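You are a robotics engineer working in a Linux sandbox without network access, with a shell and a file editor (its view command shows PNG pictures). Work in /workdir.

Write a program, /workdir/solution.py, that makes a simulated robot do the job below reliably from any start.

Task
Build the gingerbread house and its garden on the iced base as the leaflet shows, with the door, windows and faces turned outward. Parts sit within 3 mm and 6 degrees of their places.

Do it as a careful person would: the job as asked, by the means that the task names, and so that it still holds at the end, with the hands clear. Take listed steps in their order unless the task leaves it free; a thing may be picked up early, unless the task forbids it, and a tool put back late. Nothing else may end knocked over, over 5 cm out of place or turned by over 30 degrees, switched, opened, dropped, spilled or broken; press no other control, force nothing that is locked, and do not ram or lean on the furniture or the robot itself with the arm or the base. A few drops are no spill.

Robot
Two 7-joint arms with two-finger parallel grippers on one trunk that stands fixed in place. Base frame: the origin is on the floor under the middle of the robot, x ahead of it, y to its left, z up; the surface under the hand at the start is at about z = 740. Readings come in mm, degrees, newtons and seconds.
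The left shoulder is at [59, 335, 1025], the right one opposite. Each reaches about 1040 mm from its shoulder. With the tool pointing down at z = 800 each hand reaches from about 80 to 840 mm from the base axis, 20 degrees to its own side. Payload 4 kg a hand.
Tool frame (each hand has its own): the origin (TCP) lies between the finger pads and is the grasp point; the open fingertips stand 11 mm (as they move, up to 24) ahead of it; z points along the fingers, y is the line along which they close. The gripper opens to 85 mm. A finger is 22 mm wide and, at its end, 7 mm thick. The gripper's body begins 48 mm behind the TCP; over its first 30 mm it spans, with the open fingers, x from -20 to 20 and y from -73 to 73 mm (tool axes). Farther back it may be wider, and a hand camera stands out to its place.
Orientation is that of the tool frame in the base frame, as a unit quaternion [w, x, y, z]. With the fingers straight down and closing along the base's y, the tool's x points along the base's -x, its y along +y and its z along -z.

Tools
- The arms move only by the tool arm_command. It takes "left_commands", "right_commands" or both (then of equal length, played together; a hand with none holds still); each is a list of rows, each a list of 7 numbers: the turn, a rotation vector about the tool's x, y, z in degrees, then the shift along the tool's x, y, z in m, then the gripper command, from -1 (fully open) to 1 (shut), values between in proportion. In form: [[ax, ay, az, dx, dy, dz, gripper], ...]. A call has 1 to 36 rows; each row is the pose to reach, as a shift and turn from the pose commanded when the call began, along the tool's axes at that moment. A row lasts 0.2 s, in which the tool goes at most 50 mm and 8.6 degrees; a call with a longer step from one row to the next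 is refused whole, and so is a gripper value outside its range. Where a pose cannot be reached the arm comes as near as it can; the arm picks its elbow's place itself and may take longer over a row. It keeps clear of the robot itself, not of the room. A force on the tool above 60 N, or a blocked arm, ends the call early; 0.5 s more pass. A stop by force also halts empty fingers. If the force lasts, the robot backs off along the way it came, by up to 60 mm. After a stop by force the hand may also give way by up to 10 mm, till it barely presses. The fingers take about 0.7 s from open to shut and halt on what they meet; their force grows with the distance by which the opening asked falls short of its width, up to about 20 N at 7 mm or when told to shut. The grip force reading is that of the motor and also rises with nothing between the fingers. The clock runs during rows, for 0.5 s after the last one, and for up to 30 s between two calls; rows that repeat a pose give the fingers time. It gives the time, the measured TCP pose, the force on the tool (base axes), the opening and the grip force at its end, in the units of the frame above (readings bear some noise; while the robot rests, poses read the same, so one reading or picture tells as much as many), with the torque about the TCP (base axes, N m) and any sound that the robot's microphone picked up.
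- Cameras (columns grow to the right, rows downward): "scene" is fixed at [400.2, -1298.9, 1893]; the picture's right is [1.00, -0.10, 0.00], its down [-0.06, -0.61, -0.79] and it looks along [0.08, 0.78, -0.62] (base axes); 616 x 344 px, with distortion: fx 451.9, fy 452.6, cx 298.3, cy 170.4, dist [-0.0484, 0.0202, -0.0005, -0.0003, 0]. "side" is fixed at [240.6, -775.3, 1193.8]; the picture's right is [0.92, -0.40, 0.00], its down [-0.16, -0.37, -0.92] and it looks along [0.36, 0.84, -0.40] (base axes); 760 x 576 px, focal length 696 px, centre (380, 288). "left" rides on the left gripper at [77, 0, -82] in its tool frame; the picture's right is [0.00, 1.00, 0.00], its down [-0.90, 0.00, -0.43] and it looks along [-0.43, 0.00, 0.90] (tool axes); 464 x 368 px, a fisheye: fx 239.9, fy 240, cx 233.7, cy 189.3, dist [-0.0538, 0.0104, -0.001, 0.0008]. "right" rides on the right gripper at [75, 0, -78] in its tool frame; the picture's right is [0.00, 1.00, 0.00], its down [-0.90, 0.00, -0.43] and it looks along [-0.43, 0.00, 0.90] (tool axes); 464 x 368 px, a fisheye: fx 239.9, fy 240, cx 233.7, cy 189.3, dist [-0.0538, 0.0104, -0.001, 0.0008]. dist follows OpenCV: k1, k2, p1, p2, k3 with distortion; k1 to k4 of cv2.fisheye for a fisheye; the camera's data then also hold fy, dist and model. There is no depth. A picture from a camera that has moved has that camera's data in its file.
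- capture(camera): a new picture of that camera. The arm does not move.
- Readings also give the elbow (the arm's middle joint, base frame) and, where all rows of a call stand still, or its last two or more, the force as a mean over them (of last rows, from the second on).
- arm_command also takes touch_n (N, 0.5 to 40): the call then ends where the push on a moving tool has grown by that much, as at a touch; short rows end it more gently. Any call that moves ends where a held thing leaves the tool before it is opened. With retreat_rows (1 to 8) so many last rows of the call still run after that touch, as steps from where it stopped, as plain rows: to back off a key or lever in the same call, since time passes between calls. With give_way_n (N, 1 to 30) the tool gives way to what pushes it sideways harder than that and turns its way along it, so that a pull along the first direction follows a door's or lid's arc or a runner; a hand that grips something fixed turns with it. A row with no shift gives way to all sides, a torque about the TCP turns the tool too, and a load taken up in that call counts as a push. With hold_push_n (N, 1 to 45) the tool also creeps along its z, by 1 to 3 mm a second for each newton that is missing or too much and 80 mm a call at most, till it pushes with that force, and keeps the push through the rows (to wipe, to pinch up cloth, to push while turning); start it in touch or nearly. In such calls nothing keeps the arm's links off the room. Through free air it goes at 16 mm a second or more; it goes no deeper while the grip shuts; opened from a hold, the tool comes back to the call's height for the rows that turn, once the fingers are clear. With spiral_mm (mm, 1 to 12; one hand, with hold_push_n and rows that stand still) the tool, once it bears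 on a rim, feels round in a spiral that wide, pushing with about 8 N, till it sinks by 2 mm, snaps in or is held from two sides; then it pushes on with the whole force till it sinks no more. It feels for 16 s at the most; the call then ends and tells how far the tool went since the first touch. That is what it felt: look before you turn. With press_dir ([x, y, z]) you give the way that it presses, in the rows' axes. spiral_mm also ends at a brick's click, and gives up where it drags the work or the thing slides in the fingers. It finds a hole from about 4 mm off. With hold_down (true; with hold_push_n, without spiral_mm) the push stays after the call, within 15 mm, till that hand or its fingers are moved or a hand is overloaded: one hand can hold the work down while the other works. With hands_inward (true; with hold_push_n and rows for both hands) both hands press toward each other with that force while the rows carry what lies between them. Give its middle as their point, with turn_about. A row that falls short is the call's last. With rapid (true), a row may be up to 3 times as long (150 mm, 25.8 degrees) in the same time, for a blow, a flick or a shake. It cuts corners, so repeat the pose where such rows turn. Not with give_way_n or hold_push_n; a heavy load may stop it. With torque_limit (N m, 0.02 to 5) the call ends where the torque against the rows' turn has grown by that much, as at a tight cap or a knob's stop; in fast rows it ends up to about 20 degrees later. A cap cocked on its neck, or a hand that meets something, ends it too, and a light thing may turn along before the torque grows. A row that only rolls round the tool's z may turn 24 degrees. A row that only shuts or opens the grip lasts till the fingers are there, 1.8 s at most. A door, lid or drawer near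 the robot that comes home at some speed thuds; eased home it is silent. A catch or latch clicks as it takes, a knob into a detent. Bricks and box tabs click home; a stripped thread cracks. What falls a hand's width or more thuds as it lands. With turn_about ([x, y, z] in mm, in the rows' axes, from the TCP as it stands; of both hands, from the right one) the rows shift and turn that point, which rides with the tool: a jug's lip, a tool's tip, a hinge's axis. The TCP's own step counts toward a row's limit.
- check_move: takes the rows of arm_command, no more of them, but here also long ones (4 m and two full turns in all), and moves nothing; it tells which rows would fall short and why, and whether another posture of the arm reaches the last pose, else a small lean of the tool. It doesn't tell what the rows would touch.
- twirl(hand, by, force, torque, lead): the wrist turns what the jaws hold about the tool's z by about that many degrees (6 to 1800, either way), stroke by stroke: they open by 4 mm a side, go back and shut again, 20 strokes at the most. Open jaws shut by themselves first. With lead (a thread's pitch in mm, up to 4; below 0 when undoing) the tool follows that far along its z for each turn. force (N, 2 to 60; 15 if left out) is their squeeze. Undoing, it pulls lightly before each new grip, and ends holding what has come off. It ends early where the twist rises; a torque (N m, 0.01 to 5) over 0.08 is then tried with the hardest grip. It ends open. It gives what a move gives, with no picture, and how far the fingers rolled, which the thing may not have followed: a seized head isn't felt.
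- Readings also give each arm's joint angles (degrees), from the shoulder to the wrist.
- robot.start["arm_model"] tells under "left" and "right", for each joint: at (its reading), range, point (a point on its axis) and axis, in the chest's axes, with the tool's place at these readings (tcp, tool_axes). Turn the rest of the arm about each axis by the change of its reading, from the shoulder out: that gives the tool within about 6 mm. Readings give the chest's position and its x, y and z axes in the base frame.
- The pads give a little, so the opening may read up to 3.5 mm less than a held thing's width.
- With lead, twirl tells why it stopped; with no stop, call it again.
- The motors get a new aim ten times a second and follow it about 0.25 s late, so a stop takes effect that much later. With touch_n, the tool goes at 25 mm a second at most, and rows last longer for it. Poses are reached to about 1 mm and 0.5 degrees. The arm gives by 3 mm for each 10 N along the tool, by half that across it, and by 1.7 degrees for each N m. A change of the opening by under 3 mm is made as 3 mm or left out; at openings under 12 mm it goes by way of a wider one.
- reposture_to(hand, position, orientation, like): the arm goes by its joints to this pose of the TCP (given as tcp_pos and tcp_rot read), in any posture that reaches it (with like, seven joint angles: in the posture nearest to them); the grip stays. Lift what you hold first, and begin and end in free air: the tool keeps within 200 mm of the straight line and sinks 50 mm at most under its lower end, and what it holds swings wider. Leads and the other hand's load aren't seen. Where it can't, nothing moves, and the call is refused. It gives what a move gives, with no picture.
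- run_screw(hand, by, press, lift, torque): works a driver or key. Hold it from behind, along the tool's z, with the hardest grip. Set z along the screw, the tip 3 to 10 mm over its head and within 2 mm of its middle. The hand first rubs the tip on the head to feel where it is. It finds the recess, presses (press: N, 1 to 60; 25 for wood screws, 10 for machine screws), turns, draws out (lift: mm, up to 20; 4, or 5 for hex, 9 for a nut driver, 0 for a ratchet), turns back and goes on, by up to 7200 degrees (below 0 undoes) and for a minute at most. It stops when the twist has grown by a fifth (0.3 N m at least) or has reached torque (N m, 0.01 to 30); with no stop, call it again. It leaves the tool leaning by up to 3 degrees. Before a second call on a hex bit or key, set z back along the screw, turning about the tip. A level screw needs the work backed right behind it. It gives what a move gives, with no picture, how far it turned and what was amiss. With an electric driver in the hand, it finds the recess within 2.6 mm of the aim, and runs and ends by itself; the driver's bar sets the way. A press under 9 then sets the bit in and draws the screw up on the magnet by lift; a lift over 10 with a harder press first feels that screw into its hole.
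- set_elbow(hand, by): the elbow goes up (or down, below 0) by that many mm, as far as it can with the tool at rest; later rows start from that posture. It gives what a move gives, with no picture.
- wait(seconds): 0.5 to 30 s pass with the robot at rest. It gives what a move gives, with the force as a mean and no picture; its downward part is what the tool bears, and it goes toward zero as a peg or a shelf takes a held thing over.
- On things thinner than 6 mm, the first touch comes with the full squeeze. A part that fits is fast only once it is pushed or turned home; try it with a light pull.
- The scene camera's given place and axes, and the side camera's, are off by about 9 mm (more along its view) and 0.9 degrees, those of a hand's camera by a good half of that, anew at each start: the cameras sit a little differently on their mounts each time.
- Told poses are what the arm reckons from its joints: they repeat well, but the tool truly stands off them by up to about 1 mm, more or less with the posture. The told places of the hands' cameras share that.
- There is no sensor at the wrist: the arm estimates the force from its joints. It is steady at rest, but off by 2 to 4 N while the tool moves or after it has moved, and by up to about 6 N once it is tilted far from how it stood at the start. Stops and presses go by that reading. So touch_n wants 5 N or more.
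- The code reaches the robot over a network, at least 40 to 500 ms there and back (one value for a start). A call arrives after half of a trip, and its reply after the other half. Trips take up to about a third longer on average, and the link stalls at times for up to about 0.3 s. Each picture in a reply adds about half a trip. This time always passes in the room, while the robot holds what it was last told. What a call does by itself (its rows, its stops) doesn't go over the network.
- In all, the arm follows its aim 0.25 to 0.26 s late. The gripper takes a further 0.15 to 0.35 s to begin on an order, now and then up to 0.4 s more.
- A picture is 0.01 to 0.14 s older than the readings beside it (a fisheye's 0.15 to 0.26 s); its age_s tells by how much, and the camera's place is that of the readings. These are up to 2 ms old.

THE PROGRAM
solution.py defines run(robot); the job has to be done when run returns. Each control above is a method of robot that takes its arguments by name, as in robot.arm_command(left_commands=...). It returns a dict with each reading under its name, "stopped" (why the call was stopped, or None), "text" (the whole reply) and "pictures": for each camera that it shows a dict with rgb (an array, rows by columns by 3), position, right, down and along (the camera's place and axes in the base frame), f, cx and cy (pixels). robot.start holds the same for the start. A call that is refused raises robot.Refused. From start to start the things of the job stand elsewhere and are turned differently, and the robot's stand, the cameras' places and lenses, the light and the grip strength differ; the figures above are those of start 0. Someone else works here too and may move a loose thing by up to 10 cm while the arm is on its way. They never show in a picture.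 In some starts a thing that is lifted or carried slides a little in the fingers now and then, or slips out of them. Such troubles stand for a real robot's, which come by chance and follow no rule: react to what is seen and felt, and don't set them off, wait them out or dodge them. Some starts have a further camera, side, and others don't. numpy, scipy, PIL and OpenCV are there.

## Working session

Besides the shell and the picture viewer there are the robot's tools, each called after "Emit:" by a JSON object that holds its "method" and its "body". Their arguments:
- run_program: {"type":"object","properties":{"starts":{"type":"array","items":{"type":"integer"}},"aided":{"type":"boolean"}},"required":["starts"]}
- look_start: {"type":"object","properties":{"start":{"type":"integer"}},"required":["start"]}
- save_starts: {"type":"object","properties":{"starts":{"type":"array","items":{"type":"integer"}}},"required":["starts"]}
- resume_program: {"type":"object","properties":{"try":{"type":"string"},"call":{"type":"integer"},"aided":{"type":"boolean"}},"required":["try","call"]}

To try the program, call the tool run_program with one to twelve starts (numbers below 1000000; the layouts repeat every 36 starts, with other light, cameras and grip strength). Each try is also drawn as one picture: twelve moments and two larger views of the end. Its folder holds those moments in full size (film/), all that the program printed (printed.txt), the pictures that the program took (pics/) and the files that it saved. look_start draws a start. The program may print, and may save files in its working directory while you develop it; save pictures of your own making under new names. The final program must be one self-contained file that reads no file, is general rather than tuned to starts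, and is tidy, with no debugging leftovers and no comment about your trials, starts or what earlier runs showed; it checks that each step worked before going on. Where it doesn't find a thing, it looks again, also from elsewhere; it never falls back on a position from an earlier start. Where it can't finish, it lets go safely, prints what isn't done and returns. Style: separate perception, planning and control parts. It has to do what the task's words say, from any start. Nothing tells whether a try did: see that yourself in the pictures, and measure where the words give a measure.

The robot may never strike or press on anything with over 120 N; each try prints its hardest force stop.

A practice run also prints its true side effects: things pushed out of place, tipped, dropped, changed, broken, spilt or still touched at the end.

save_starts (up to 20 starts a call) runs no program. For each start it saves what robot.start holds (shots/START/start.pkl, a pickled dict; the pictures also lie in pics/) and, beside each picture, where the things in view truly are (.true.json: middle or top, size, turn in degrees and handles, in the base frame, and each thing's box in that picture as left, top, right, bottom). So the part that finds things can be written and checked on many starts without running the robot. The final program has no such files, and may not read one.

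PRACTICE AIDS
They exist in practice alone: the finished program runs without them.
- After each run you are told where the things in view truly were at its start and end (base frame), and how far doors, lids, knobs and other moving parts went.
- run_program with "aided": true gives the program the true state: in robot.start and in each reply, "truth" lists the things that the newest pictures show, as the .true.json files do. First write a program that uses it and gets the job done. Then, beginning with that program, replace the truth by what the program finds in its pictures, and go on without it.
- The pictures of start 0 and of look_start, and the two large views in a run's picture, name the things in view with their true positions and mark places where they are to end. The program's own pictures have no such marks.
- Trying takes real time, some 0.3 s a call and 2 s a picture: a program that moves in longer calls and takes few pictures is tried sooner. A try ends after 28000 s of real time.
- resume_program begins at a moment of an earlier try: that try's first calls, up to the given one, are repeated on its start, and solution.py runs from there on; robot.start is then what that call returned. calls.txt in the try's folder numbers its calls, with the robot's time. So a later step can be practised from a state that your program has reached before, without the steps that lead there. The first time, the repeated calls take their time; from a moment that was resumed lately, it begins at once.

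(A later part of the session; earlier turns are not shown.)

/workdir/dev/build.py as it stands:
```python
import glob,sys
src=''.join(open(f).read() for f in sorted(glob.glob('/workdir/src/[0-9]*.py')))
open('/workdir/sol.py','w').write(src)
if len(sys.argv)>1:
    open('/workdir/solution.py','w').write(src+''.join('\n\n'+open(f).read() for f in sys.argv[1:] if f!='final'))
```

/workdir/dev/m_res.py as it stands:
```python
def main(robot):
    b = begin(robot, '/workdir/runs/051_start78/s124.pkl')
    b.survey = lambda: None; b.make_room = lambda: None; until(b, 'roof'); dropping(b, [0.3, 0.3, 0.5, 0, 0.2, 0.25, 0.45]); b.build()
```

Emit:
{"method": "run_program", "body": {"starts": [109,117,120,121,122,123,124,125,126,127,128,129], "aided": true}}

```text
start 109: the program ran to its end; ended at 861 s after 339 calls; force stops 0; side effects: none; picture: runs/059_start109/film.png
truly, at the start (base frame, mm): iced gingerbread base middle [532.0, -42.0, 748.0], turned 15.0 degrees; gingerbread wall middle [625.0, 242.0, 783.0], turned -90.0 degrees; gingerbread wall middle [673.0, 242.0, 783.0], turned -90.0 degrees; gingerbread door gable middle [721.0, 242.0, 813.0], turned -90.0 degrees; gingerbread window gable middle [769.0, 242.0, 813.0], turned -90.0 degrees; gingerbread fence middle [601.0, -281.0, 770.0], turned -83.0 degrees; gingerbread fence middle [614.0, -384.0, 770.0], turned -83.0 degrees; gingerbread man middle [664.0, -255.0, 787.0], turned -83.0 degrees; snowman cookie middle [673.0, -330.0, 781.0], turned -83.0 degrees; forked tree cookie middle [730.0, -265.0, 790.0], turned -83.0 degrees; pointed tree cookie middle [743.0, -368.0, 794.0], turned -83.0 degrees; gingerbread roof middle [424.0, 220.0, 753.0], turned -11.0 degrees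; candy cane middle [663.0, -411.0, 784.0], turned -83.0 degrees; gingerbread roof middle [386.0, -393.0, 753.0], turned 86.0 degrees; candy cane middle [702.0, -406.0, 784.0], turned -83.0 degrees; peppermint stick middle [826.0, 267.0, 745.0], turned 23.0 degrees
truly, at the end (base frame, mm): iced gingerbread base middle [532.0, -42.0, 748.0], turned 15.0 degrees; gingerbread wall middle [446.0, -29.0, 793.0], turned -75.0 degrees; gingerbread wall middle [542.0, -3.0, 793.0], turned 105.0 degrees; gingerbread door gable middle [507.0, -64.0, 811.0], turned 15.0 degrees; gingerbread window gable middle [481.0, 32.0, 811.0], turned -165.0 degrees; gingerbread fence middle [452.0, -160.0, 768.0], turned 15.0 degrees; gingerbread fence middle [660.0, -102.0, 768.0], turned 15.0 degrees; gingerbread man middle [589.0, -101.0, 785.0], turned 15.0 degrees; snowman cookie middle [642.0, -49.0, 779.0], turned 15.0 degrees; forked tree cookie middle [620.0, 33.0, 788.0], turned 15.0 degrees; pointed tree cookie middle [620.0, 33.0, 804.0], turned -75.0 degrees; gingerbread roof middle [541.0, -3.0, 854.0], turned 15.0 degrees; candy cane middle [485.0, -138.0, 782.0], turned -166.0 degrees; gingerbread roof middle [446.0, -28.0, 854.0], turned -165.0 degrees; candy cane middle [551.0, -120.0, 782.0], turned 15.0 degrees; peppermint stick middle [494.0, -17.0, 884.0], turned 15.0 degrees

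start 117: the program ran to its end; ended at 888 s after 350 calls; force stops 0; side effects: none; picture: runs/059_start117/film.png
truly, at the start (base frame, mm): iced gingerbread base middle [489.0, 54.0, 748.0], turned 161.0 degrees; gingerbread wall middle [619.0, 375.0, 783.0], turned -87.0 degrees; gingerbread wall middle [667.0, 377.0, 783.0], turned -87.0 degrees; gingerbread door gable middle [715.0, 380.0, 813.0], turned -87.0 degrees; gingerbread window gable middle [763.0, 382.0, 813.0], turned -87.0 degrees; gingerbread fence middle [639.0, -258.0, 770.0], turned -77.0 degrees; gingerbread fence middle [662.0, -359.0, 770.0], turned -77.0 degrees; gingerbread man middle [698.0, -226.0, 787.0], turned -77.0 degrees; snowman cookie middle [715.0, -299.0, 781.0], turned -77.0 degrees; forked tree cookie middle [766.0, -229.0, 790.0], turned -77.0 degrees; pointed tree cookie middle [789.0, -330.0, 794.0], turned -77.0 degrees; gingerbread roof middle [453.0, 357.0, 753.0], turned 12.0 degrees; candy cane middle [713.0, -381.0, 784.0], turned -77.0 degrees; gingerbread roof middle [410.0, -210.0, 753.0], turned 112.0 degrees; candy cane middle [752.0, -372.0, 784.0], turned -77.0 degrees; peppermint stick middle [603.0, 45.0, 761.0], turned -175.0 degrees
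truly, at the end (base frame, mm): iced gingerbread base middle [484.0, 47.0, 748.0], turned 161.0 degrees; gingerbread wall middle [454.0, 20.0, 793.0], turned -109.0 degrees; gingerbread wall middle [549.0, -12.0, 793.0], turned 71.0 degrees; gingerbread door gable middle [517.0, 52.0, 811.0], turned 161.0 degrees; gingerbread window gable middle [485.0, -43.0, 811.0], turned -19.0 degrees; gingerbread fence middle [411.0, 169.0, 768.0], turned 162.0 degrees; gingerbread fence middle [615.0, 100.0, 768.0], turned 161.0 degrees; gingerbread man middle [469.0, 129.0, 785.0], turned 161.0 degrees; snowman cookie middle [396.0, 114.0, 779.0], turned 161.0 degrees; forked tree cookie middle [368.0, 33.0, 788.0], turned 161.0 degrees; pointed tree cookie middle [368.0, 33.0, 804.0], turned -109.0 degrees; gingerbread roof middle [548.0, -11.0, 854.0], turned -19.0 degrees; candy cane middle [511.0, 122.0, 782.0], turned 161.0 degrees; gingerbread roof middle [455.0, 21.0, 854.0], turned 161.0 degrees; candy cane middle [576.0, 100.0, 782.0], turned -18.0 degrees; peppermint stick middle [503.0, 8.0, 884.0], turned 161.0 degrees

start 120: the program ran to its end; ended at 886 s after 343 calls; force stops 0; side effects: none; picture: runs/059_start120/film.png
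truly, at the start (base frame, mm): iced gingerbread base middle [554.0, 72.0, 756.0], turned -99.0 degrees; gingerbread wall middle [598.0, 386.0, 783.0], turned -92.0 degrees; gingerbread wall middle [646.0, 384.0, 783.0], turned -92.0 degrees; gingerbread door gable middle [694.0, 382.0, 813.0], turned -92.0 degrees; gingerbread window gable middle [742.0, 381.0, 813.0], turned -92.0 degrees; gingerbread fence middle [618.0, -200.0, 770.0], turned -83.0 degrees; gingerbread fence middle [631.0, -304.0, 770.0], turned -83.0 degrees; gingerbread man middle [680.0, -175.0, 787.0], turned -83.0 degrees; snowman cookie middle [690.0, -249.0, 781.0], turned -83.0 degrees; forked tree cookie middle [747.0, -184.0, 790.0], turned -83.0 degrees; pointed tree cookie middle [760.0, -288.0, 794.0], turned -83.0 degrees; gingerbread roof middle [434.0, 357.0, 753.0], turned -101.0 degrees; candy cane middle [679.0, -330.0, 784.0], turned -83.0 degrees; gingerbread roof middle [417.0, -205.0, 753.0], turned -88.0 degrees; candy cane middle [719.0, -325.0, 784.0], turned -83.0 degrees; wall cookie rack middle [670.0, 371.0, 749.0], turned -92.0 degrees
truly, at the end (base frame, mm): iced gingerbread base middle [459.0, 67.0, 748.0], turned -98.0 degrees; gingerbread wall middle [492.0, 42.0, 793.0], turned -8.0 degrees; gingerbread wall middle [506.0, 142.0, 793.0], turned 172.0 degrees; gingerbread door gable middle [449.0, 99.0, 811.0], turned -98.0 degrees; gingerbread window gable middle [548.0, 85.0, 811.0], turned 82.0 degrees; gingerbread fence middle [618.0, -200.0, 770.0], turned -83.0 degrees; gingerbread fence middle [631.0, -304.0, 770.0], turned -83.0 degrees; gingerbread man middle [383.0, 37.0, 785.0], turned -98.0 degrees; snowman cookie middle [410.0, -32.0,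 779.0], turned -98.0 degrees; forked tree cookie middle [495.0, -44.0, 788.0], turned -98.0 degrees; pointed tree cookie middle [760.0, -288.0, 794.0], turned -83.0 degrees; gingerbread roof middle [492.0, 43.0, 854.0], turned -98.0 degrees; candy cane middle [680.0, -331.0, 784.0], turned -83.0 degrees; gingerbread roof middle [505.0, 141.0, 854.0], turned 82.0 degrees; candy cane middle [719.0, -326.0, 784.0], turned -83.0 degrees; peppermint stick middle [725.0, 53.0, 745.0], turned 115.0 degrees
Setback: the left arm falls short.
Setback: the left arm falls short.
Setback: the left arm falls short.
Setback: the left arm falls short.
Setback: the left arm falls short.
Setback: the left arm falls short.
Stopped: the left arm falls short. Not done: peppermint stick, right fence, left fence, pointed tree, right cane, left cane.

start 121: the program ran to its end; ended at 895 s after 361 calls; force stops 0; side effects: none; picture: runs/059_start121/film.png
truly, at the start (base frame, mm): iced gingerbread base middle [523.0, 41.0, 748.0], turned 179.0 degrees; gingerbread wall middle [625.0, 342.0, 783.0], turned -90.0 degrees; gingerbread wall middle [673.0, 342.0, 783.0], turned -90.0 degrees; gingerbread door gable middle [721.0, 342.0, 813.0], turned -90.0 degrees; gingerbread window gable middle [769.0, 342.0, 813.0], turned -90.0 degrees; gingerbread fence middle [634.0, -247.0, 770.0], turned -87.0 degrees; gingerbread fence middle [639.0, -350.0, 770.0], turned -87.0 degrees; gingerbread man middle [699.0, -226.0, 787.0], turned -87.0 degrees; snowman cookie middle [702.0, -300.0, 781.0], turned -87.0 degrees; forked tree cookie middle [764.0, -240.0, 790.0], turned -87.0 degrees; pointed tree cookie middle [769.0, -344.0, 794.0], turned -87.0 degrees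; gingerbread roof middle [362.0, 385.0, 753.0], turned 114.0 degrees; candy cane middle [686.0, -381.0, 784.0], turned -87.0 degrees; gingerbread roof middle [477.0, -164.0, 753.0], turned 95.0 degrees; candy cane middle [726.0, -379.0, 784.0], turned -87.0 degrees; peppermint stick middle [521.0, 230.0, 745.0], turned 162.0 degrees
truly, at the end (base frame, mm): iced gingerbread base middle [499.0, 41.0, 748.0], turned 179.0 degrees; gingerbread wall middle [480.0, 7.0, 793.0], turned -91.0 degrees; gingerbread wall middle [579.0, 5.0, 793.0], turned 89.0 degrees; gingerbread door gable middle [530.0, 56.0, 811.0], turned 179.0 degrees; gingerbread window gable middle [528.0, -44.0, 811.0], turned -1.0 degrees; gingerbread fence middle [608.0, 132.0, 768.0], turned 179.0 degrees; gingerbread fence middle [393.0, 136.0, 768.0], turned 179.0 degrees; gingerbread man middle [461.0, 114.0, 785.0], turned 179.0 degrees; snowman cookie middle [395.0, 78.0, 779.0], turned 179.0 degrees; forked tree cookie middle [393.0, -7.0, 788.0], turned 179.0 degrees; pointed tree cookie middle [394.0, -8.0, 804.0], turned -91.0 degrees; gingerbread roof middle [578.0, 5.0, 854.0], turned -1.0 degrees; candy cane middle [502.0, 121.0, 782.0], turned -180.0 degrees; gingerbread roof middle [480.0, 7.0, 854.0], turned 179.0 degrees; candy cane middle [571.0, 121.0, 782.0], turned -1.0 degrees; peppermint stick middle [529.0, 4.0, 884.0], turned 179.0 degrees
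Setback: the peppermint stick has moved.

start 122: the program ran to its end; ended at 826 s after 340 calls; force stops 0; side effects: none; picture: runs/059_start122/film.png
truly, at the start (base frame, mm): iced gingerbread base middle [448.0, 12.0, 748.0], turned 98.0 degrees; gingerbread wall middle [662.0, 334.0, 783.0], turned -91.0 degrees; gingerbread wall middle [710.0, 334.0, 783.0], turned -91.0 degrees; gingerbread door gable middle [758.0, 333.0, 813.0], turned -91.0 degrees; gingerbread window gable middle [805.0, 332.0, 813.0], turned -91.0 degrees; gingerbread fence middle [660.0, -315.0, 770.0], turned -83.0 degrees; gingerbread fence middle [672.0, -418.0, 770.0], turned -83.0 degrees; gingerbread man middle [722.0, -289.0, 787.0], turned -83.0 degrees; snowman cookie middle [731.0, -364.0, 781.0], turned -83.0 degrees; forked tree cookie middle [789.0, -299.0, 790.0], turned -83.0 degrees; pointed tree cookie middle [801.0, -403.0, 794.0], turned -83.0 degrees; gingerbread roof middle [467.0, 296.0, 753.0], turned 167.0 degrees; candy cane middle [721.0, -445.0, 784.0], turned -83.0 degrees; gingerbread roof middle [492.0, -266.0, 753.0], turned -22.0 degrees; candy cane middle [761.0, -440.0, 784.0], turned -83.0 degrees; peppermint stick middle [625.0, 54.0, 745.0], turned 138.0 degrees
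truly, at the end (base frame, mm): iced gingerbread base middle [448.0, 12.0, 748.0], turned 98.0 degrees; gingerbread wall middle [425.0, -72.0, 793.0], turned 8.0 degrees; gingerbread wall middle [410.0, 27.0, 793.0], turned -171.0 degrees; gingerbread door gable middle [467.0, -15.0, 811.0], turned 98.0 degrees; gingerbread window gable middle [369.0, -30.0, 811.0], turned -82.0 degrees; gingerbread fence middle [523.0, 132.0, 768.0], turned 99.0 degrees; gingerbread fence middle [556.0, -81.0, 768.0], turned 98.0 degrees; gingerbread man middle [514.0, 62.0, 785.0], turned 98.0 degrees; snowman cookie middle [468.0, 121.0, 779.0], turned 98.0 degrees; forked tree cookie middle [383.0, 109.0, 788.0], turned 98.0 degrees; pointed tree cookie middle [383.0, 109.0, 804.0], turned -172.0 degrees; gingerbread roof middle [411.0, 26.0, 854.0], turned 98.0 degrees; candy cane middle [537.0, -46.0, 782.0], turned -81.0 degrees; gingerbread roof middle [426.0, -71.0, 854.0], turned -82.0 degrees; candy cane middle [528.0, 22.0, 782.0], turned 97.0 degrees; peppermint stick middle [418.0, -23.0, 884.0], turned 98.0 degrees
Setback: the hand missed the first roof.
Setback: the first roof was not in its place.

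start 123: the program ran to its end; ended at 749 s after 321 calls; force stops 0; side effects: none; picture: runs/059_start123/film.png
truly, at the start (base frame, mm): iced gingerbread base middle [533.0, 75.0, 748.0], turned 4.0 degrees; gingerbread wall middle [602.0, 369.0, 783.0], turned -89.0 degrees; gingerbread wall middle [650.0, 371.0, 783.0], turned -89.0 degrees; gingerbread door gable middle [698.0, 372.0, 813.0], turned -89.0 degrees; gingerbread window gable middle [746.0, 373.0, 813.0], turned -89.0 degrees; gingerbread fence middle [632.0, -203.0, 770.0], turned -90.0 degrees; gingerbread fence middle [632.0, -307.0, 770.0], turned -90.0 degrees; gingerbread man middle [697.0, -185.0, 787.0], turned -90.0 degrees; snowman cookie middle [697.0, -260.0, 781.0], turned -90.0 degrees; forked tree cookie middle [762.0, -203.0, 790.0], turned -90.0 degrees; pointed tree cookie middle [762.0, -307.0, 794.0], turned -90.0 degrees; gingerbread roof middle [493.0, 337.0, 753.0], turned 176.0 degrees; candy cane middle [677.0, -339.0, 784.0], turned -90.0 degrees; gingerbread roof middle [473.0, -226.0, 753.0], turned 127.0 degrees; candy cane middle [717.0, -339.0, 784.0], turned -90.0 degrees; peppermint stick middle [559.0, 115.0, 761.0], turned -55.0 degrees
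truly, at the end (base frame, mm): iced gingerbread base middle [533.0, 75.0, 748.0], turned 4.0 degrees; gingerbread wall middle [450.0, 106.0, 793.0], turned -86.0 degrees; gingerbread wall middle [551.0, 112.0, 793.0], turned 94.0 degrees; gingerbread door gable middle [504.0, 59.0, 811.0], turned 4.0 degrees; gingerbread window gable middle [497.0, 158.0, 811.0], turned -176.0 degrees; gingerbread fence middle [431.0, -24.0, 768.0], turned 4.0 degrees; gingerbread fence middle [646.0, -9.0, 768.0], turned 4.0 degrees; gingerbread man middle [577.0, 6.0, 785.0], turned 4.0 degrees; snowman cookie middle [640.0, 47.0, 779.0], turned 4.0 degrees; forked tree cookie middle [634.0, 132.0, 788.0], turned 4.0 degrees; pointed tree cookie middle [633.0, 132.0, 804.0], turned 94.0 degrees; gingerbread roof middle [550.0, 111.0, 854.0], turned 4.0 degrees; candy cane middle [535.0, -6.0, 782.0], turned -3.0 degrees; gingerbread roof middle [452.0, 105.0, 854.0], turned -176.0 degrees; candy cane middle [467.0, -8.0, 782.0], turned 178.0 degrees; peppermint stick middle [501.0, 108.0, 884.0], turned -176.0 degrees

start 124: the program ran to its end; ended at 810 s after 323 calls; force stops 0; side effects: none; picture: runs/059_start124/film.png
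truly, at the start (base frame, mm): iced gingerbread base middle [553.0, 46.0, 748.0], turned 19.0 degrees; gingerbread wall middle [628.0, 378.0, 783.0], turned -89.0 degrees; gingerbread wall middle [676.0, 378.0, 783.0], turned -89.0 degrees; gingerbread door gable middle [724.0, 379.0, 813.0], turned -89.0 degrees; gingerbread window gable middle [772.0, 380.0, 813.0], turned -89.0 degrees; gingerbread fence middle [627.0, -255.0, 770.0], turned -91.0 degrees; gingerbread fence middle [625.0, -359.0, 770.0], turned -91.0 degrees; gingerbread man middle [692.0, -238.0, 787.0], turned -91.0 degrees; snowman cookie middle [691.0, -313.0, 781.0], turned -91.0 degrees; forked tree cookie middle [757.0, -257.0, 790.0], turned -91.0 degrees; pointed tree cookie middle [755.0, -361.0, 794.0], turned -91.0 degrees; gingerbread roof middle [479.0, 351.0, 753.0], turned 41.0 degrees; candy cane middle [670.0, -392.0, 784.0], turned -91.0 degrees; gingerbread roof middle [459.0, -308.0, 753.0], turned 136.0 degrees; candy cane middle [710.0, -393.0, 784.0], turned -91.0 degrees; peppermint stick middle [740.0, 28.0, 757.0], turned -118.0 degrees
truly, at the end (base frame, mm): iced gingerbread base middle [553.0, 46.0, 748.0], turned 19.0 degrees; gingerbread wall middle [466.0, 54.0, 793.0], turned -71.0 degrees; gingerbread wall middle [561.0, 87.0, 793.0], turned 109.0 degrees; gingerbread door gable middle [530.0, 23.0, 811.0], turned 19.0 degrees; gingerbread window gable middle [498.0, 118.0, 811.0], turned -161.0 degrees; gingerbread fence middle [481.0, -75.0, 768.0], turned 19.0 degrees; gingerbread fence middle [685.0, -6.0, 768.0], turned 19.0 degrees; gingerbread man middle [614.0, -9.0, 785.0], turned 19.0 degrees; snowman cookie middle [664.0, 47.0, 779.0], turned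 19.0 degrees; forked tree cookie middle [636.0, 128.0, 788.0], turned 19.0 degrees; pointed tree cookie middle [636.0, 129.0, 804.0], turned 109.0 degrees; gingerbread roof middle [560.0, 86.0, 854.0], turned 19.0 degrees; candy cane middle [578.0, -30.0, 782.0], turned 20.0 degrees; gingerbread roof middle [467.0, 54.0, 854.0], turned -161.0 degrees; candy cane middle [512.0, -51.0, 782.0], turned -162.0 degrees; peppermint stick middle [514.0, 70.0, 884.0], turned 19.0 degrees
Setback: the peppermint stick has moved.

start 125: the program ran to its end; ended at 1263 s after 455 calls; force stops 0; side effects: none; picture: runs/059_start125/film.png
truly, at the start (base frame, mm): iced gingerbread base middle [455.0, 25.0, 755.0], turned 167.0 degrees; gingerbread wall middle [620.0, 383.0, 783.0], turned -88.0 degrees; gingerbread wall middle [668.0, 385.0, 783.0], turned -88.0 degrees; gingerbread door gable middle [716.0, 387.0, 813.0], turned -88.0 degrees; gingerbread window gable middle [764.0, 390.0, 813.0], turned -88.0 degrees; gingerbread fence middle [642.0, -264.0, 770.0], turned -74.0 degrees; gingerbread fence middle [670.0, -364.0, 770.0], turned -74.0 degrees; gingerbread man middle [699.0, -229.0, 787.0], turned -74.0 degrees; snowman cookie middle [720.0, -301.0, 781.0], turned -74.0 degrees; forked tree cookie middle [767.0, -228.0, 790.0], turned -74.0 degrees; pointed tree cookie middle [795.0, -328.0, 794.0], turned -74.0 degrees; gingerbread roof middle [482.0, 386.0, 753.0], turned -121.0 degrees; candy cane middle [723.0, -383.0, 784.0], turned -74.0 degrees; gingerbread roof middle [402.0, -226.0, 753.0], turned -80.0 degrees; candy cane middle [761.0, -372.0, 784.0], turned -74.0 degrees; garden cookie rack middle [719.0, -296.0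, 749.0], turned -74.0 degrees
truly, at the end (base frame, mm): iced gingerbread base middle [601.0, 129.0, 755.0], turned 134.0 degrees; gingerbread wall middle [627.0, 394.0, 783.0], turned -89.0 degrees; gingerbread wall middle [675.0, 395.0, 783.0], turned -89.0 degrees; gingerbread door gable middle [723.0, 395.0, 813.0], turned -89.0 degrees; gingerbread window gable middle [771.0, 396.0, 813.0], turned -89.0 degrees; gingerbread fence middle [642.0, -264.0, 770.0], turned -74.0 degrees; gingerbread fence middle [670.0, -364.0, 770.0], turned -74.0 degrees; gingerbread man middle [699.0, -229.0, 787.0], turned -74.0 degrees; snowman cookie middle [720.0, -301.0, 781.0], turned -74.0 degrees; forked tree cookie middle [767.0, -228.0, 790.0], turned -74.0 degrees; pointed tree cookie middle [795.0, -328.0, 794.0], turned -74.0 degrees; gingerbread roof middle [482.0, 386.0, 753.0], turned -121.0 degrees; candy cane middle [723.0, -383.0, 784.0], turned -74.0 degrees; gingerbread roof middle [345.0, -205.0, 753.0], turned -79.0 degrees; candy cane middle [761.0, -372.0, 784.0], turned -74.0 degrees; peppermint stick middle [492.0, 208.0, 745.0], turned 54.0 degrees
Stopped: the stick cannot be got from under the base. Not done: door gable, window gable, right wall, left wall, right roof, left roof, gingerbread man, snowman, forked tree, peppermint stick, right fence, left fence, pointed tree, right cane, left cane.

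start 126: the program ran to its end; ended at 168 s after 61 calls; force stops 0; side effects: none; picture: runs/059_start126/film.png
truly, at the start (base frame, mm): iced gingerbread base middle [620.0, 22.0, 748.0], turned -95.0 degrees; gingerbread wall middle [663.0, 321.0, 783.0], turned -95.0 degrees; gingerbread wall middle [711.0, 317.0, 783.0], turned -95.0 degrees; gingerbread door gable middle [759.0, 314.0, 813.0], turned -95.0 degrees; gingerbread window gable middle [806.0, 310.0, 813.0], turned -95.0 degrees; gingerbread fence middle [670.0, -209.0, 770.0], turned -98.0 degrees; gingerbread fence middle [655.0, -312.0, 770.0], turned -98.0 degrees; gingerbread man middle [737.0, -201.0, 787.0], turned -98.0 degrees; snowman cookie middle [726.0, -275.0, 781.0], turned -98.0 degrees; forked tree cookie middle [798.0, -228.0, 790.0], turned -98.0 degrees; pointed tree cookie middle [784.0, -330.0, 794.0], turned -98.0 degrees; gingerbread roof middle [458.0, 333.0, 753.0], turned -122.0 degrees; candy cane middle [695.0, -351.0, 784.0], turned -98.0 degrees; gingerbread roof middle [446.0, -252.0, 753.0], turned 99.0 degrees; candy cane middle [735.0, -356.0, 784.0], turned -98.0 degrees; peppermint stick middle [612.0, 183.0, 762.0], turned 120.0 degrees
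truly, at the end (base frame, mm): iced gingerbread base middle [620.0, 22.0, 748.0], turned -95.0 degrees; gingerbread wall middle [663.0, 321.0, 783.0], turned -95.0 degrees; gingerbread wall middle [711.0, 317.0, 783.0], turned -95.0 degrees; gingerbread door gable middle [759.0, 314.0, 813.0], turned -95.0 degrees; gingerbread window gable middle [806.0, 310.0, 813.0], turned -95.0 degrees; gingerbread fence middle [670.0, -209.0, 770.0], turned -98.0 degrees; gingerbread fence middle [655.0, -312.0, 770.0], turned -98.0 degrees; gingerbread man middle [737.0, -201.0, 787.0], turned -98.0 degrees; snowman cookie middle [726.0, -275.0, 781.0], turned -98.0 degrees; forked tree cookie middle [798.0, -228.0, 790.0], turned -98.0 degrees; pointed tree cookie middle [784.0, -330.0, 794.0], turned -98.0 degrees; gingerbread roof middle [458.0, 333.0, 753.0], turned -122.0 degrees; candy cane middle [695.0, -351.0, 784.0], turned -98.0 degrees; gingerbread roof middle [446.0, -252.0, 753.0], turned 99.0 degrees; candy cane middle [735.0, -356.0, 784.0], turned -98.0 degrees; peppermint stick middle [612.0, 183.0, 762.0], turned 120.0 degrees
Setback: the peppermint stick was not in its place.
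Setback: the peppermint stick was not in its place.
Setback: the peppermint stick was not in its place.
Setback: the peppermint stick was not in its place.
Setback: the peppermint stick was not in its place.
Stopped: the peppermint stick was not in its place. Not done: door gable, window gable, right wall, left wall, right roof, left roof, gingerbread man, snowman, forked tree, peppermint stick, right fence, left fence, pointed tree, right cane, left cane.

start 127: the program ran to its end; ended at 682 s after 327 calls; force stops 0; side effects: none; picture: runs/059_start127/film.png
truly, at the start (base frame, mm): iced gingerbread base middle [441.0, 45.0, 748.0], turned 16.0 degrees; gingerbread wall middle [567.0, 396.0, 783.0], turned -92.0 degrees; gingerbread wall middle [615.0, 394.0, 783.0], turned -92.0 degrees; gingerbread door gable middle [663.0, 392.0, 813.0], turned -92.0 degrees; gingerbread window gable middle [711.0, 390.0, 813.0], turned -92.0 degrees; gingerbread fence middle [674.0, -233.0, 770.0], turned -93.0 degrees; gingerbread fence middle [668.0, -336.0, 770.0], turned -93.0 degrees; gingerbread man middle [740.0, -218.0, 787.0], turned -93.0 degrees; snowman cookie middle [735.0, -293.0, 781.0], turned -93.0 degrees; forked tree cookie middle [804.0, -240.0, 790.0], turned -93.0 degrees; pointed tree cookie middle [798.0, -344.0, 794.0], turned -93.0 degrees; gingerbread roof middle [394.0, 332.0, 753.0], turned -93.0 degrees; candy cane middle [711.0, -372.0, 784.0], turned -93.0 degrees; gingerbread roof middle [426.0, -252.0, 753.0], turned -133.0 degrees; candy cane middle [751.0, -374.0, 784.0], turned -93.0 degrees; peppermint stick middle [637.0, 177.0, 745.0], turned -113.0 degrees
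truly, at the end (base frame, mm): iced gingerbread base middle [441.0, 45.0, 748.0], turned 16.0 degrees; gingerbread wall middle [354.0, 57.0, 793.0], turned -74.0 degrees; gingerbread wall middle [450.0, 84.0, 793.0], turned 106.0 degrees; gingerbread door gable middle [416.0, 23.0, 811.0], turned 16.0 degrees; gingerbread window gable middle [388.0, 119.0, 811.0], turned -164.0 degrees; gingerbread fence middle [570.0, -12.0, 768.0], turned 16.0 degrees; gingerbread fence middle [489.0, -210.0, 763.0], turned -93.0 degrees; gingerbread man middle [499.0, -13.0, 785.0], turned 16.0 degrees; snowman cookie middle [551.0, 41.0, 779.0], turned 16.0 degrees; forked tree cookie middle [527.0, 123.0, 788.0], turned 16.0 degrees; pointed tree cookie middle [798.0, -344.0, 794.0], turned -93.0 degrees; gingerbread roof middle [355.0, 57.0, 854.0], turned -164.0 degrees; candy cane middle [712.0, -373.0, 783.0], turned -94.0 degrees; gingerbread roof middle [450.0, 84.0, 854.0], turned 16.0 degrees; candy cane middle [752.0, -375.0, 783.0], turned -95.0 degrees; peppermint stick middle [402.0, 73.0, 884.0], turned -164.0 degrees
Stopped: the second fence had to be laid aside. Not done: left fence, pointed tree, right cane, left cane.

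start 128: the program ran to its end; ended at 1048 s after 458 calls; force stops 0; side effects: none; picture: runs/059_start128/film.png
truly, at the start (base frame, mm): iced gingerbread base middle [469.0, 29.0, 755.0], turned -176.0 degrees; gingerbread wall middle [625.0, 292.0, 783.0], turned -90.0 degrees; gingerbread wall middle [673.0, 292.0, 783.0], turned -90.0 degrees; gingerbread door gable middle [721.0, 292.0, 813.0], turned -90.0 degrees; gingerbread window gable middle [769.0, 292.0, 813.0], turned -90.0 degrees; gingerbread fence middle [632.0, -253.0, 770.0], turned -90.0 degrees; gingerbread fence middle [632.0, -357.0, 770.0], turned -90.0 degrees; gingerbread man middle [697.0, -235.0, 787.0], turned -90.0 degrees; snowman cookie middle [697.0, -310.0, 781.0], turned -90.0 degrees; forked tree cookie middle [762.0, -253.0, 790.0], turned -90.0 degrees; pointed tree cookie middle [762.0, -357.0, 794.0], turned -90.0 degrees; gingerbread roof middle [411.0, 217.0, 753.0], turned 90.0 degrees; candy cane middle [677.0, -389.0, 784.0], turned -90.0 degrees; gingerbread roof middle [478.0, -287.0, 753.0], turned -68.0 degrees; candy cane middle [717.0, -389.0, 784.0], turned -90.0 degrees; peppermint stick middle [541.0, -44.0, 745.0], turned -178.0 degrees
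truly, at the end (base frame, mm): iced gingerbread base middle [441.0, -36.0, 748.0], turned -176.0 degrees; gingerbread wall middle [422.0, -72.0, 793.0], turned -87.0 degrees; gingerbread wall middle [522.0, -66.0, 793.0], turned 94.0 degrees; gingerbread door gable middle [469.0, -19.0, 811.0], turned -176.0 degrees; gingerbread window gable middle [476.0, -119.0, 811.0], turned 4.0 degrees; gingerbread fence middle [328.0, 50.0, 768.0], turned -176.0 degrees; gingerbread fence middle [543.0, 63.0, 768.0], turned -177.0 degrees; gingerbread man middle [396.0, 33.0, 785.0], turned -176.0 degrees; snowman cookie middle [334.0, -7.0, 779.0], turned -177.0 degrees; forked tree cookie middle [340.0, -92.0, 788.0], turned -177.0 degrees; pointed tree cookie middle [340.0, -92.0, 804.0], turned -87.0 degrees; gingerbread roof middle [522.0, -65.0, 854.0], turned 4.0 degrees; candy cane middle [437.0, 44.0, 782.0], turned -177.0 degrees; gingerbread roof middle [424.0, -72.0, 854.0], turned -176.0 degrees; candy cane middle [506.0, 49.0, 782.0], turned 4.0 degrees; peppermint stick middle [473.0, -69.0, 884.0], turned 4.0 degrees
Setback: the hand missed the peppermint stick.
Setback: the peppermint stick was not in its place.

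start 129: the program ran to its end; ended at 792 s after 323 calls; force stops 0; side effects: none; picture: runs/059_start129/film.png
truly, at the start (base frame, mm): iced gingerbread base middle [499.0, -2.0, 748.0], turned 6.0 degrees; gingerbread wall middle [647.0, 343.0, 783.0], turned -92.0 degrees; gingerbread wall middle [695.0, 341.0, 783.0], turned -92.0 degrees; gingerbread door gable middle [743.0, 338.0, 813.0], turned -92.0 degrees; gingerbread window gable middle [790.0, 336.0, 813.0], turned -92.0 degrees; gingerbread fence middle [669.0, -232.0, 770.0], turned -87.0 degrees; gingerbread fence middle [674.0, -336.0, 770.0], turned -87.0 degrees; gingerbread man middle [733.0, -212.0, 787.0], turned -87.0 degrees; snowman cookie middle [737.0, -286.0, 781.0], turned -87.0 degrees; forked tree cookie middle [799.0, -227.0, 790.0], turned -87.0 degrees; pointed tree cookie middle [804.0, -331.0, 794.0], turned -87.0 degrees; gingerbread roof middle [481.0, 213.0, 753.0], turned 74.0 degrees; candy cane middle [720.0, -367.0, 784.0], turned -87.0 degrees; gingerbread roof middle [486.0, -284.0, 753.0], turned -103.0 degrees; candy cane middle [760.0, -365.0, 784.0], turned -87.0 degrees; peppermint stick middle [744.0, 95.0, 745.0], turned 179.0 degrees
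truly, at the end (base frame, mm): iced gingerbread base middle [499.0, -2.0, 748.0], turned 6.0 degrees; gingerbread wall middle [417.0, 25.0, 793.0], turned -84.0 degrees; gingerbread wall middle [516.0, 36.0, 793.0], turned 96.0 degrees; gingerbread door gable middle [471.0, -20.0, 811.0], turned 6.0 degrees; gingerbread window gable middle [461.0, 80.0, 811.0], turned -174.0 degrees; gingerbread fence middle [615.0, -83.0, 768.0], turned 6.0 degrees; gingerbread fence middle [401.0, -105.0, 768.0], turned 6.0 degrees; gingerbread man middle [546.0, -70.0, 785.0], turned 6.0 degrees; snowman cookie middle [607.0, -26.0, 779.0], turned 6.0 degrees; forked tree cookie middle [599.0, 58.0, 788.0], turned 6.0 degrees; pointed tree cookie middle [599.0, 59.0, 804.0], turned -84.0 degrees; gingerbread roof middle [417.0, 25.0, 854.0], turned -174.0 degrees; candy cane middle [505.0, -83.0, 782.0], turned 5.0 degrees; gingerbread roof middle [515.0, 35.0, 854.0], turned 6.0 degrees; candy cane middle [437.0, -88.0, 782.0], turned -175.0 degrees; peppermint stick middle [467.0, 25.0, 884.0], turned -174.0 degrees
```

```bash
cd /workdir && wc -l src/*.py && ls runs | tail -15 && cat dev/pp.sh dev/lg.sh dev/sm.sh dev/res.sh
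```

```text
   280 src/1_geometry.py
   178 src/2_kit.py
   550 src/3_perception.py
   565 src/4_planning.py
   144 src/5_control.py
   380 src/6_job.py
  2097 total
056_start117
056_start118
056_start119
059_start109
059_start117
059_start120
059_start121
059_start122
059_start123
059_start124
059_start125
059_start126
059_start127
059_start128
059_start129
for r in /workdir/runs/$1*; do echo "== $r"; grep -E "^PUSH|heaved|  stick |cal False|SAY|^PICK|^PUT|!!|Traceback|Error" $r/log.txt | awk '!(/cal False/ && (++n%2==1) && !/True/)' | sed -E 's/cal False \[[^]]*\]/cal/; s/array//g; s/ +/ /g' | cut -c1-${W:-230} | head -${2:-40}; done
#!/bin/bash
# condensed log: lg.sh run [from-pattern] [lines]
sed -n "/${2:-PICK}/,\$p" runs/$1*/log.txt | grep -v -E "text:|!! call|${X:-zzz}" | sed -e 's/ j \[.*\] tw/ tw/' -e 's/  */ /g' -e 's/\[ /[/g' -e 's/ t [0-9.]*//' -e 's/stopped in row \([0-9]*\).*/STOP\1/' -e 's/-0\. /0 /g' -e 's/0\. /0 /g' | cut -c1-${W:-150} | head -${3:-60}
#!/bin/bash
# summary of runs: sm.sh RUN [pattern]
for d in runs/$1*; do echo "== $d"; grep -E "${2:-DONE|SAY|END|Trouble|Setback|Error|!!}" $d/log.txt | sed -e 's/  */ /g' -e 's/\[ /[/g' -e 's/; the commanded.*//' -e 's/the force on the tool changed by as much as was asked/touch/' | cut -c1-${W:-140}; done
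#!/bin/bash
# res.sh RUN CALL [python body]: builds a solution that resumes from a pickled state
d=$(ls -d /workdir/runs/$1* | head -1); f=$(printf "$d/s%03d.pkl" $2); ls $f || exit 1
cat > /workdir/dev/m_res.py <<E
def main(robot):
    b = begin(robot, '$f')
    ${3:-b.survey = lambda: None; b.build()}
E
cd /workdir && python dev/build.py dev/hook.py dev/m_res.py && python -c "import solution"
```

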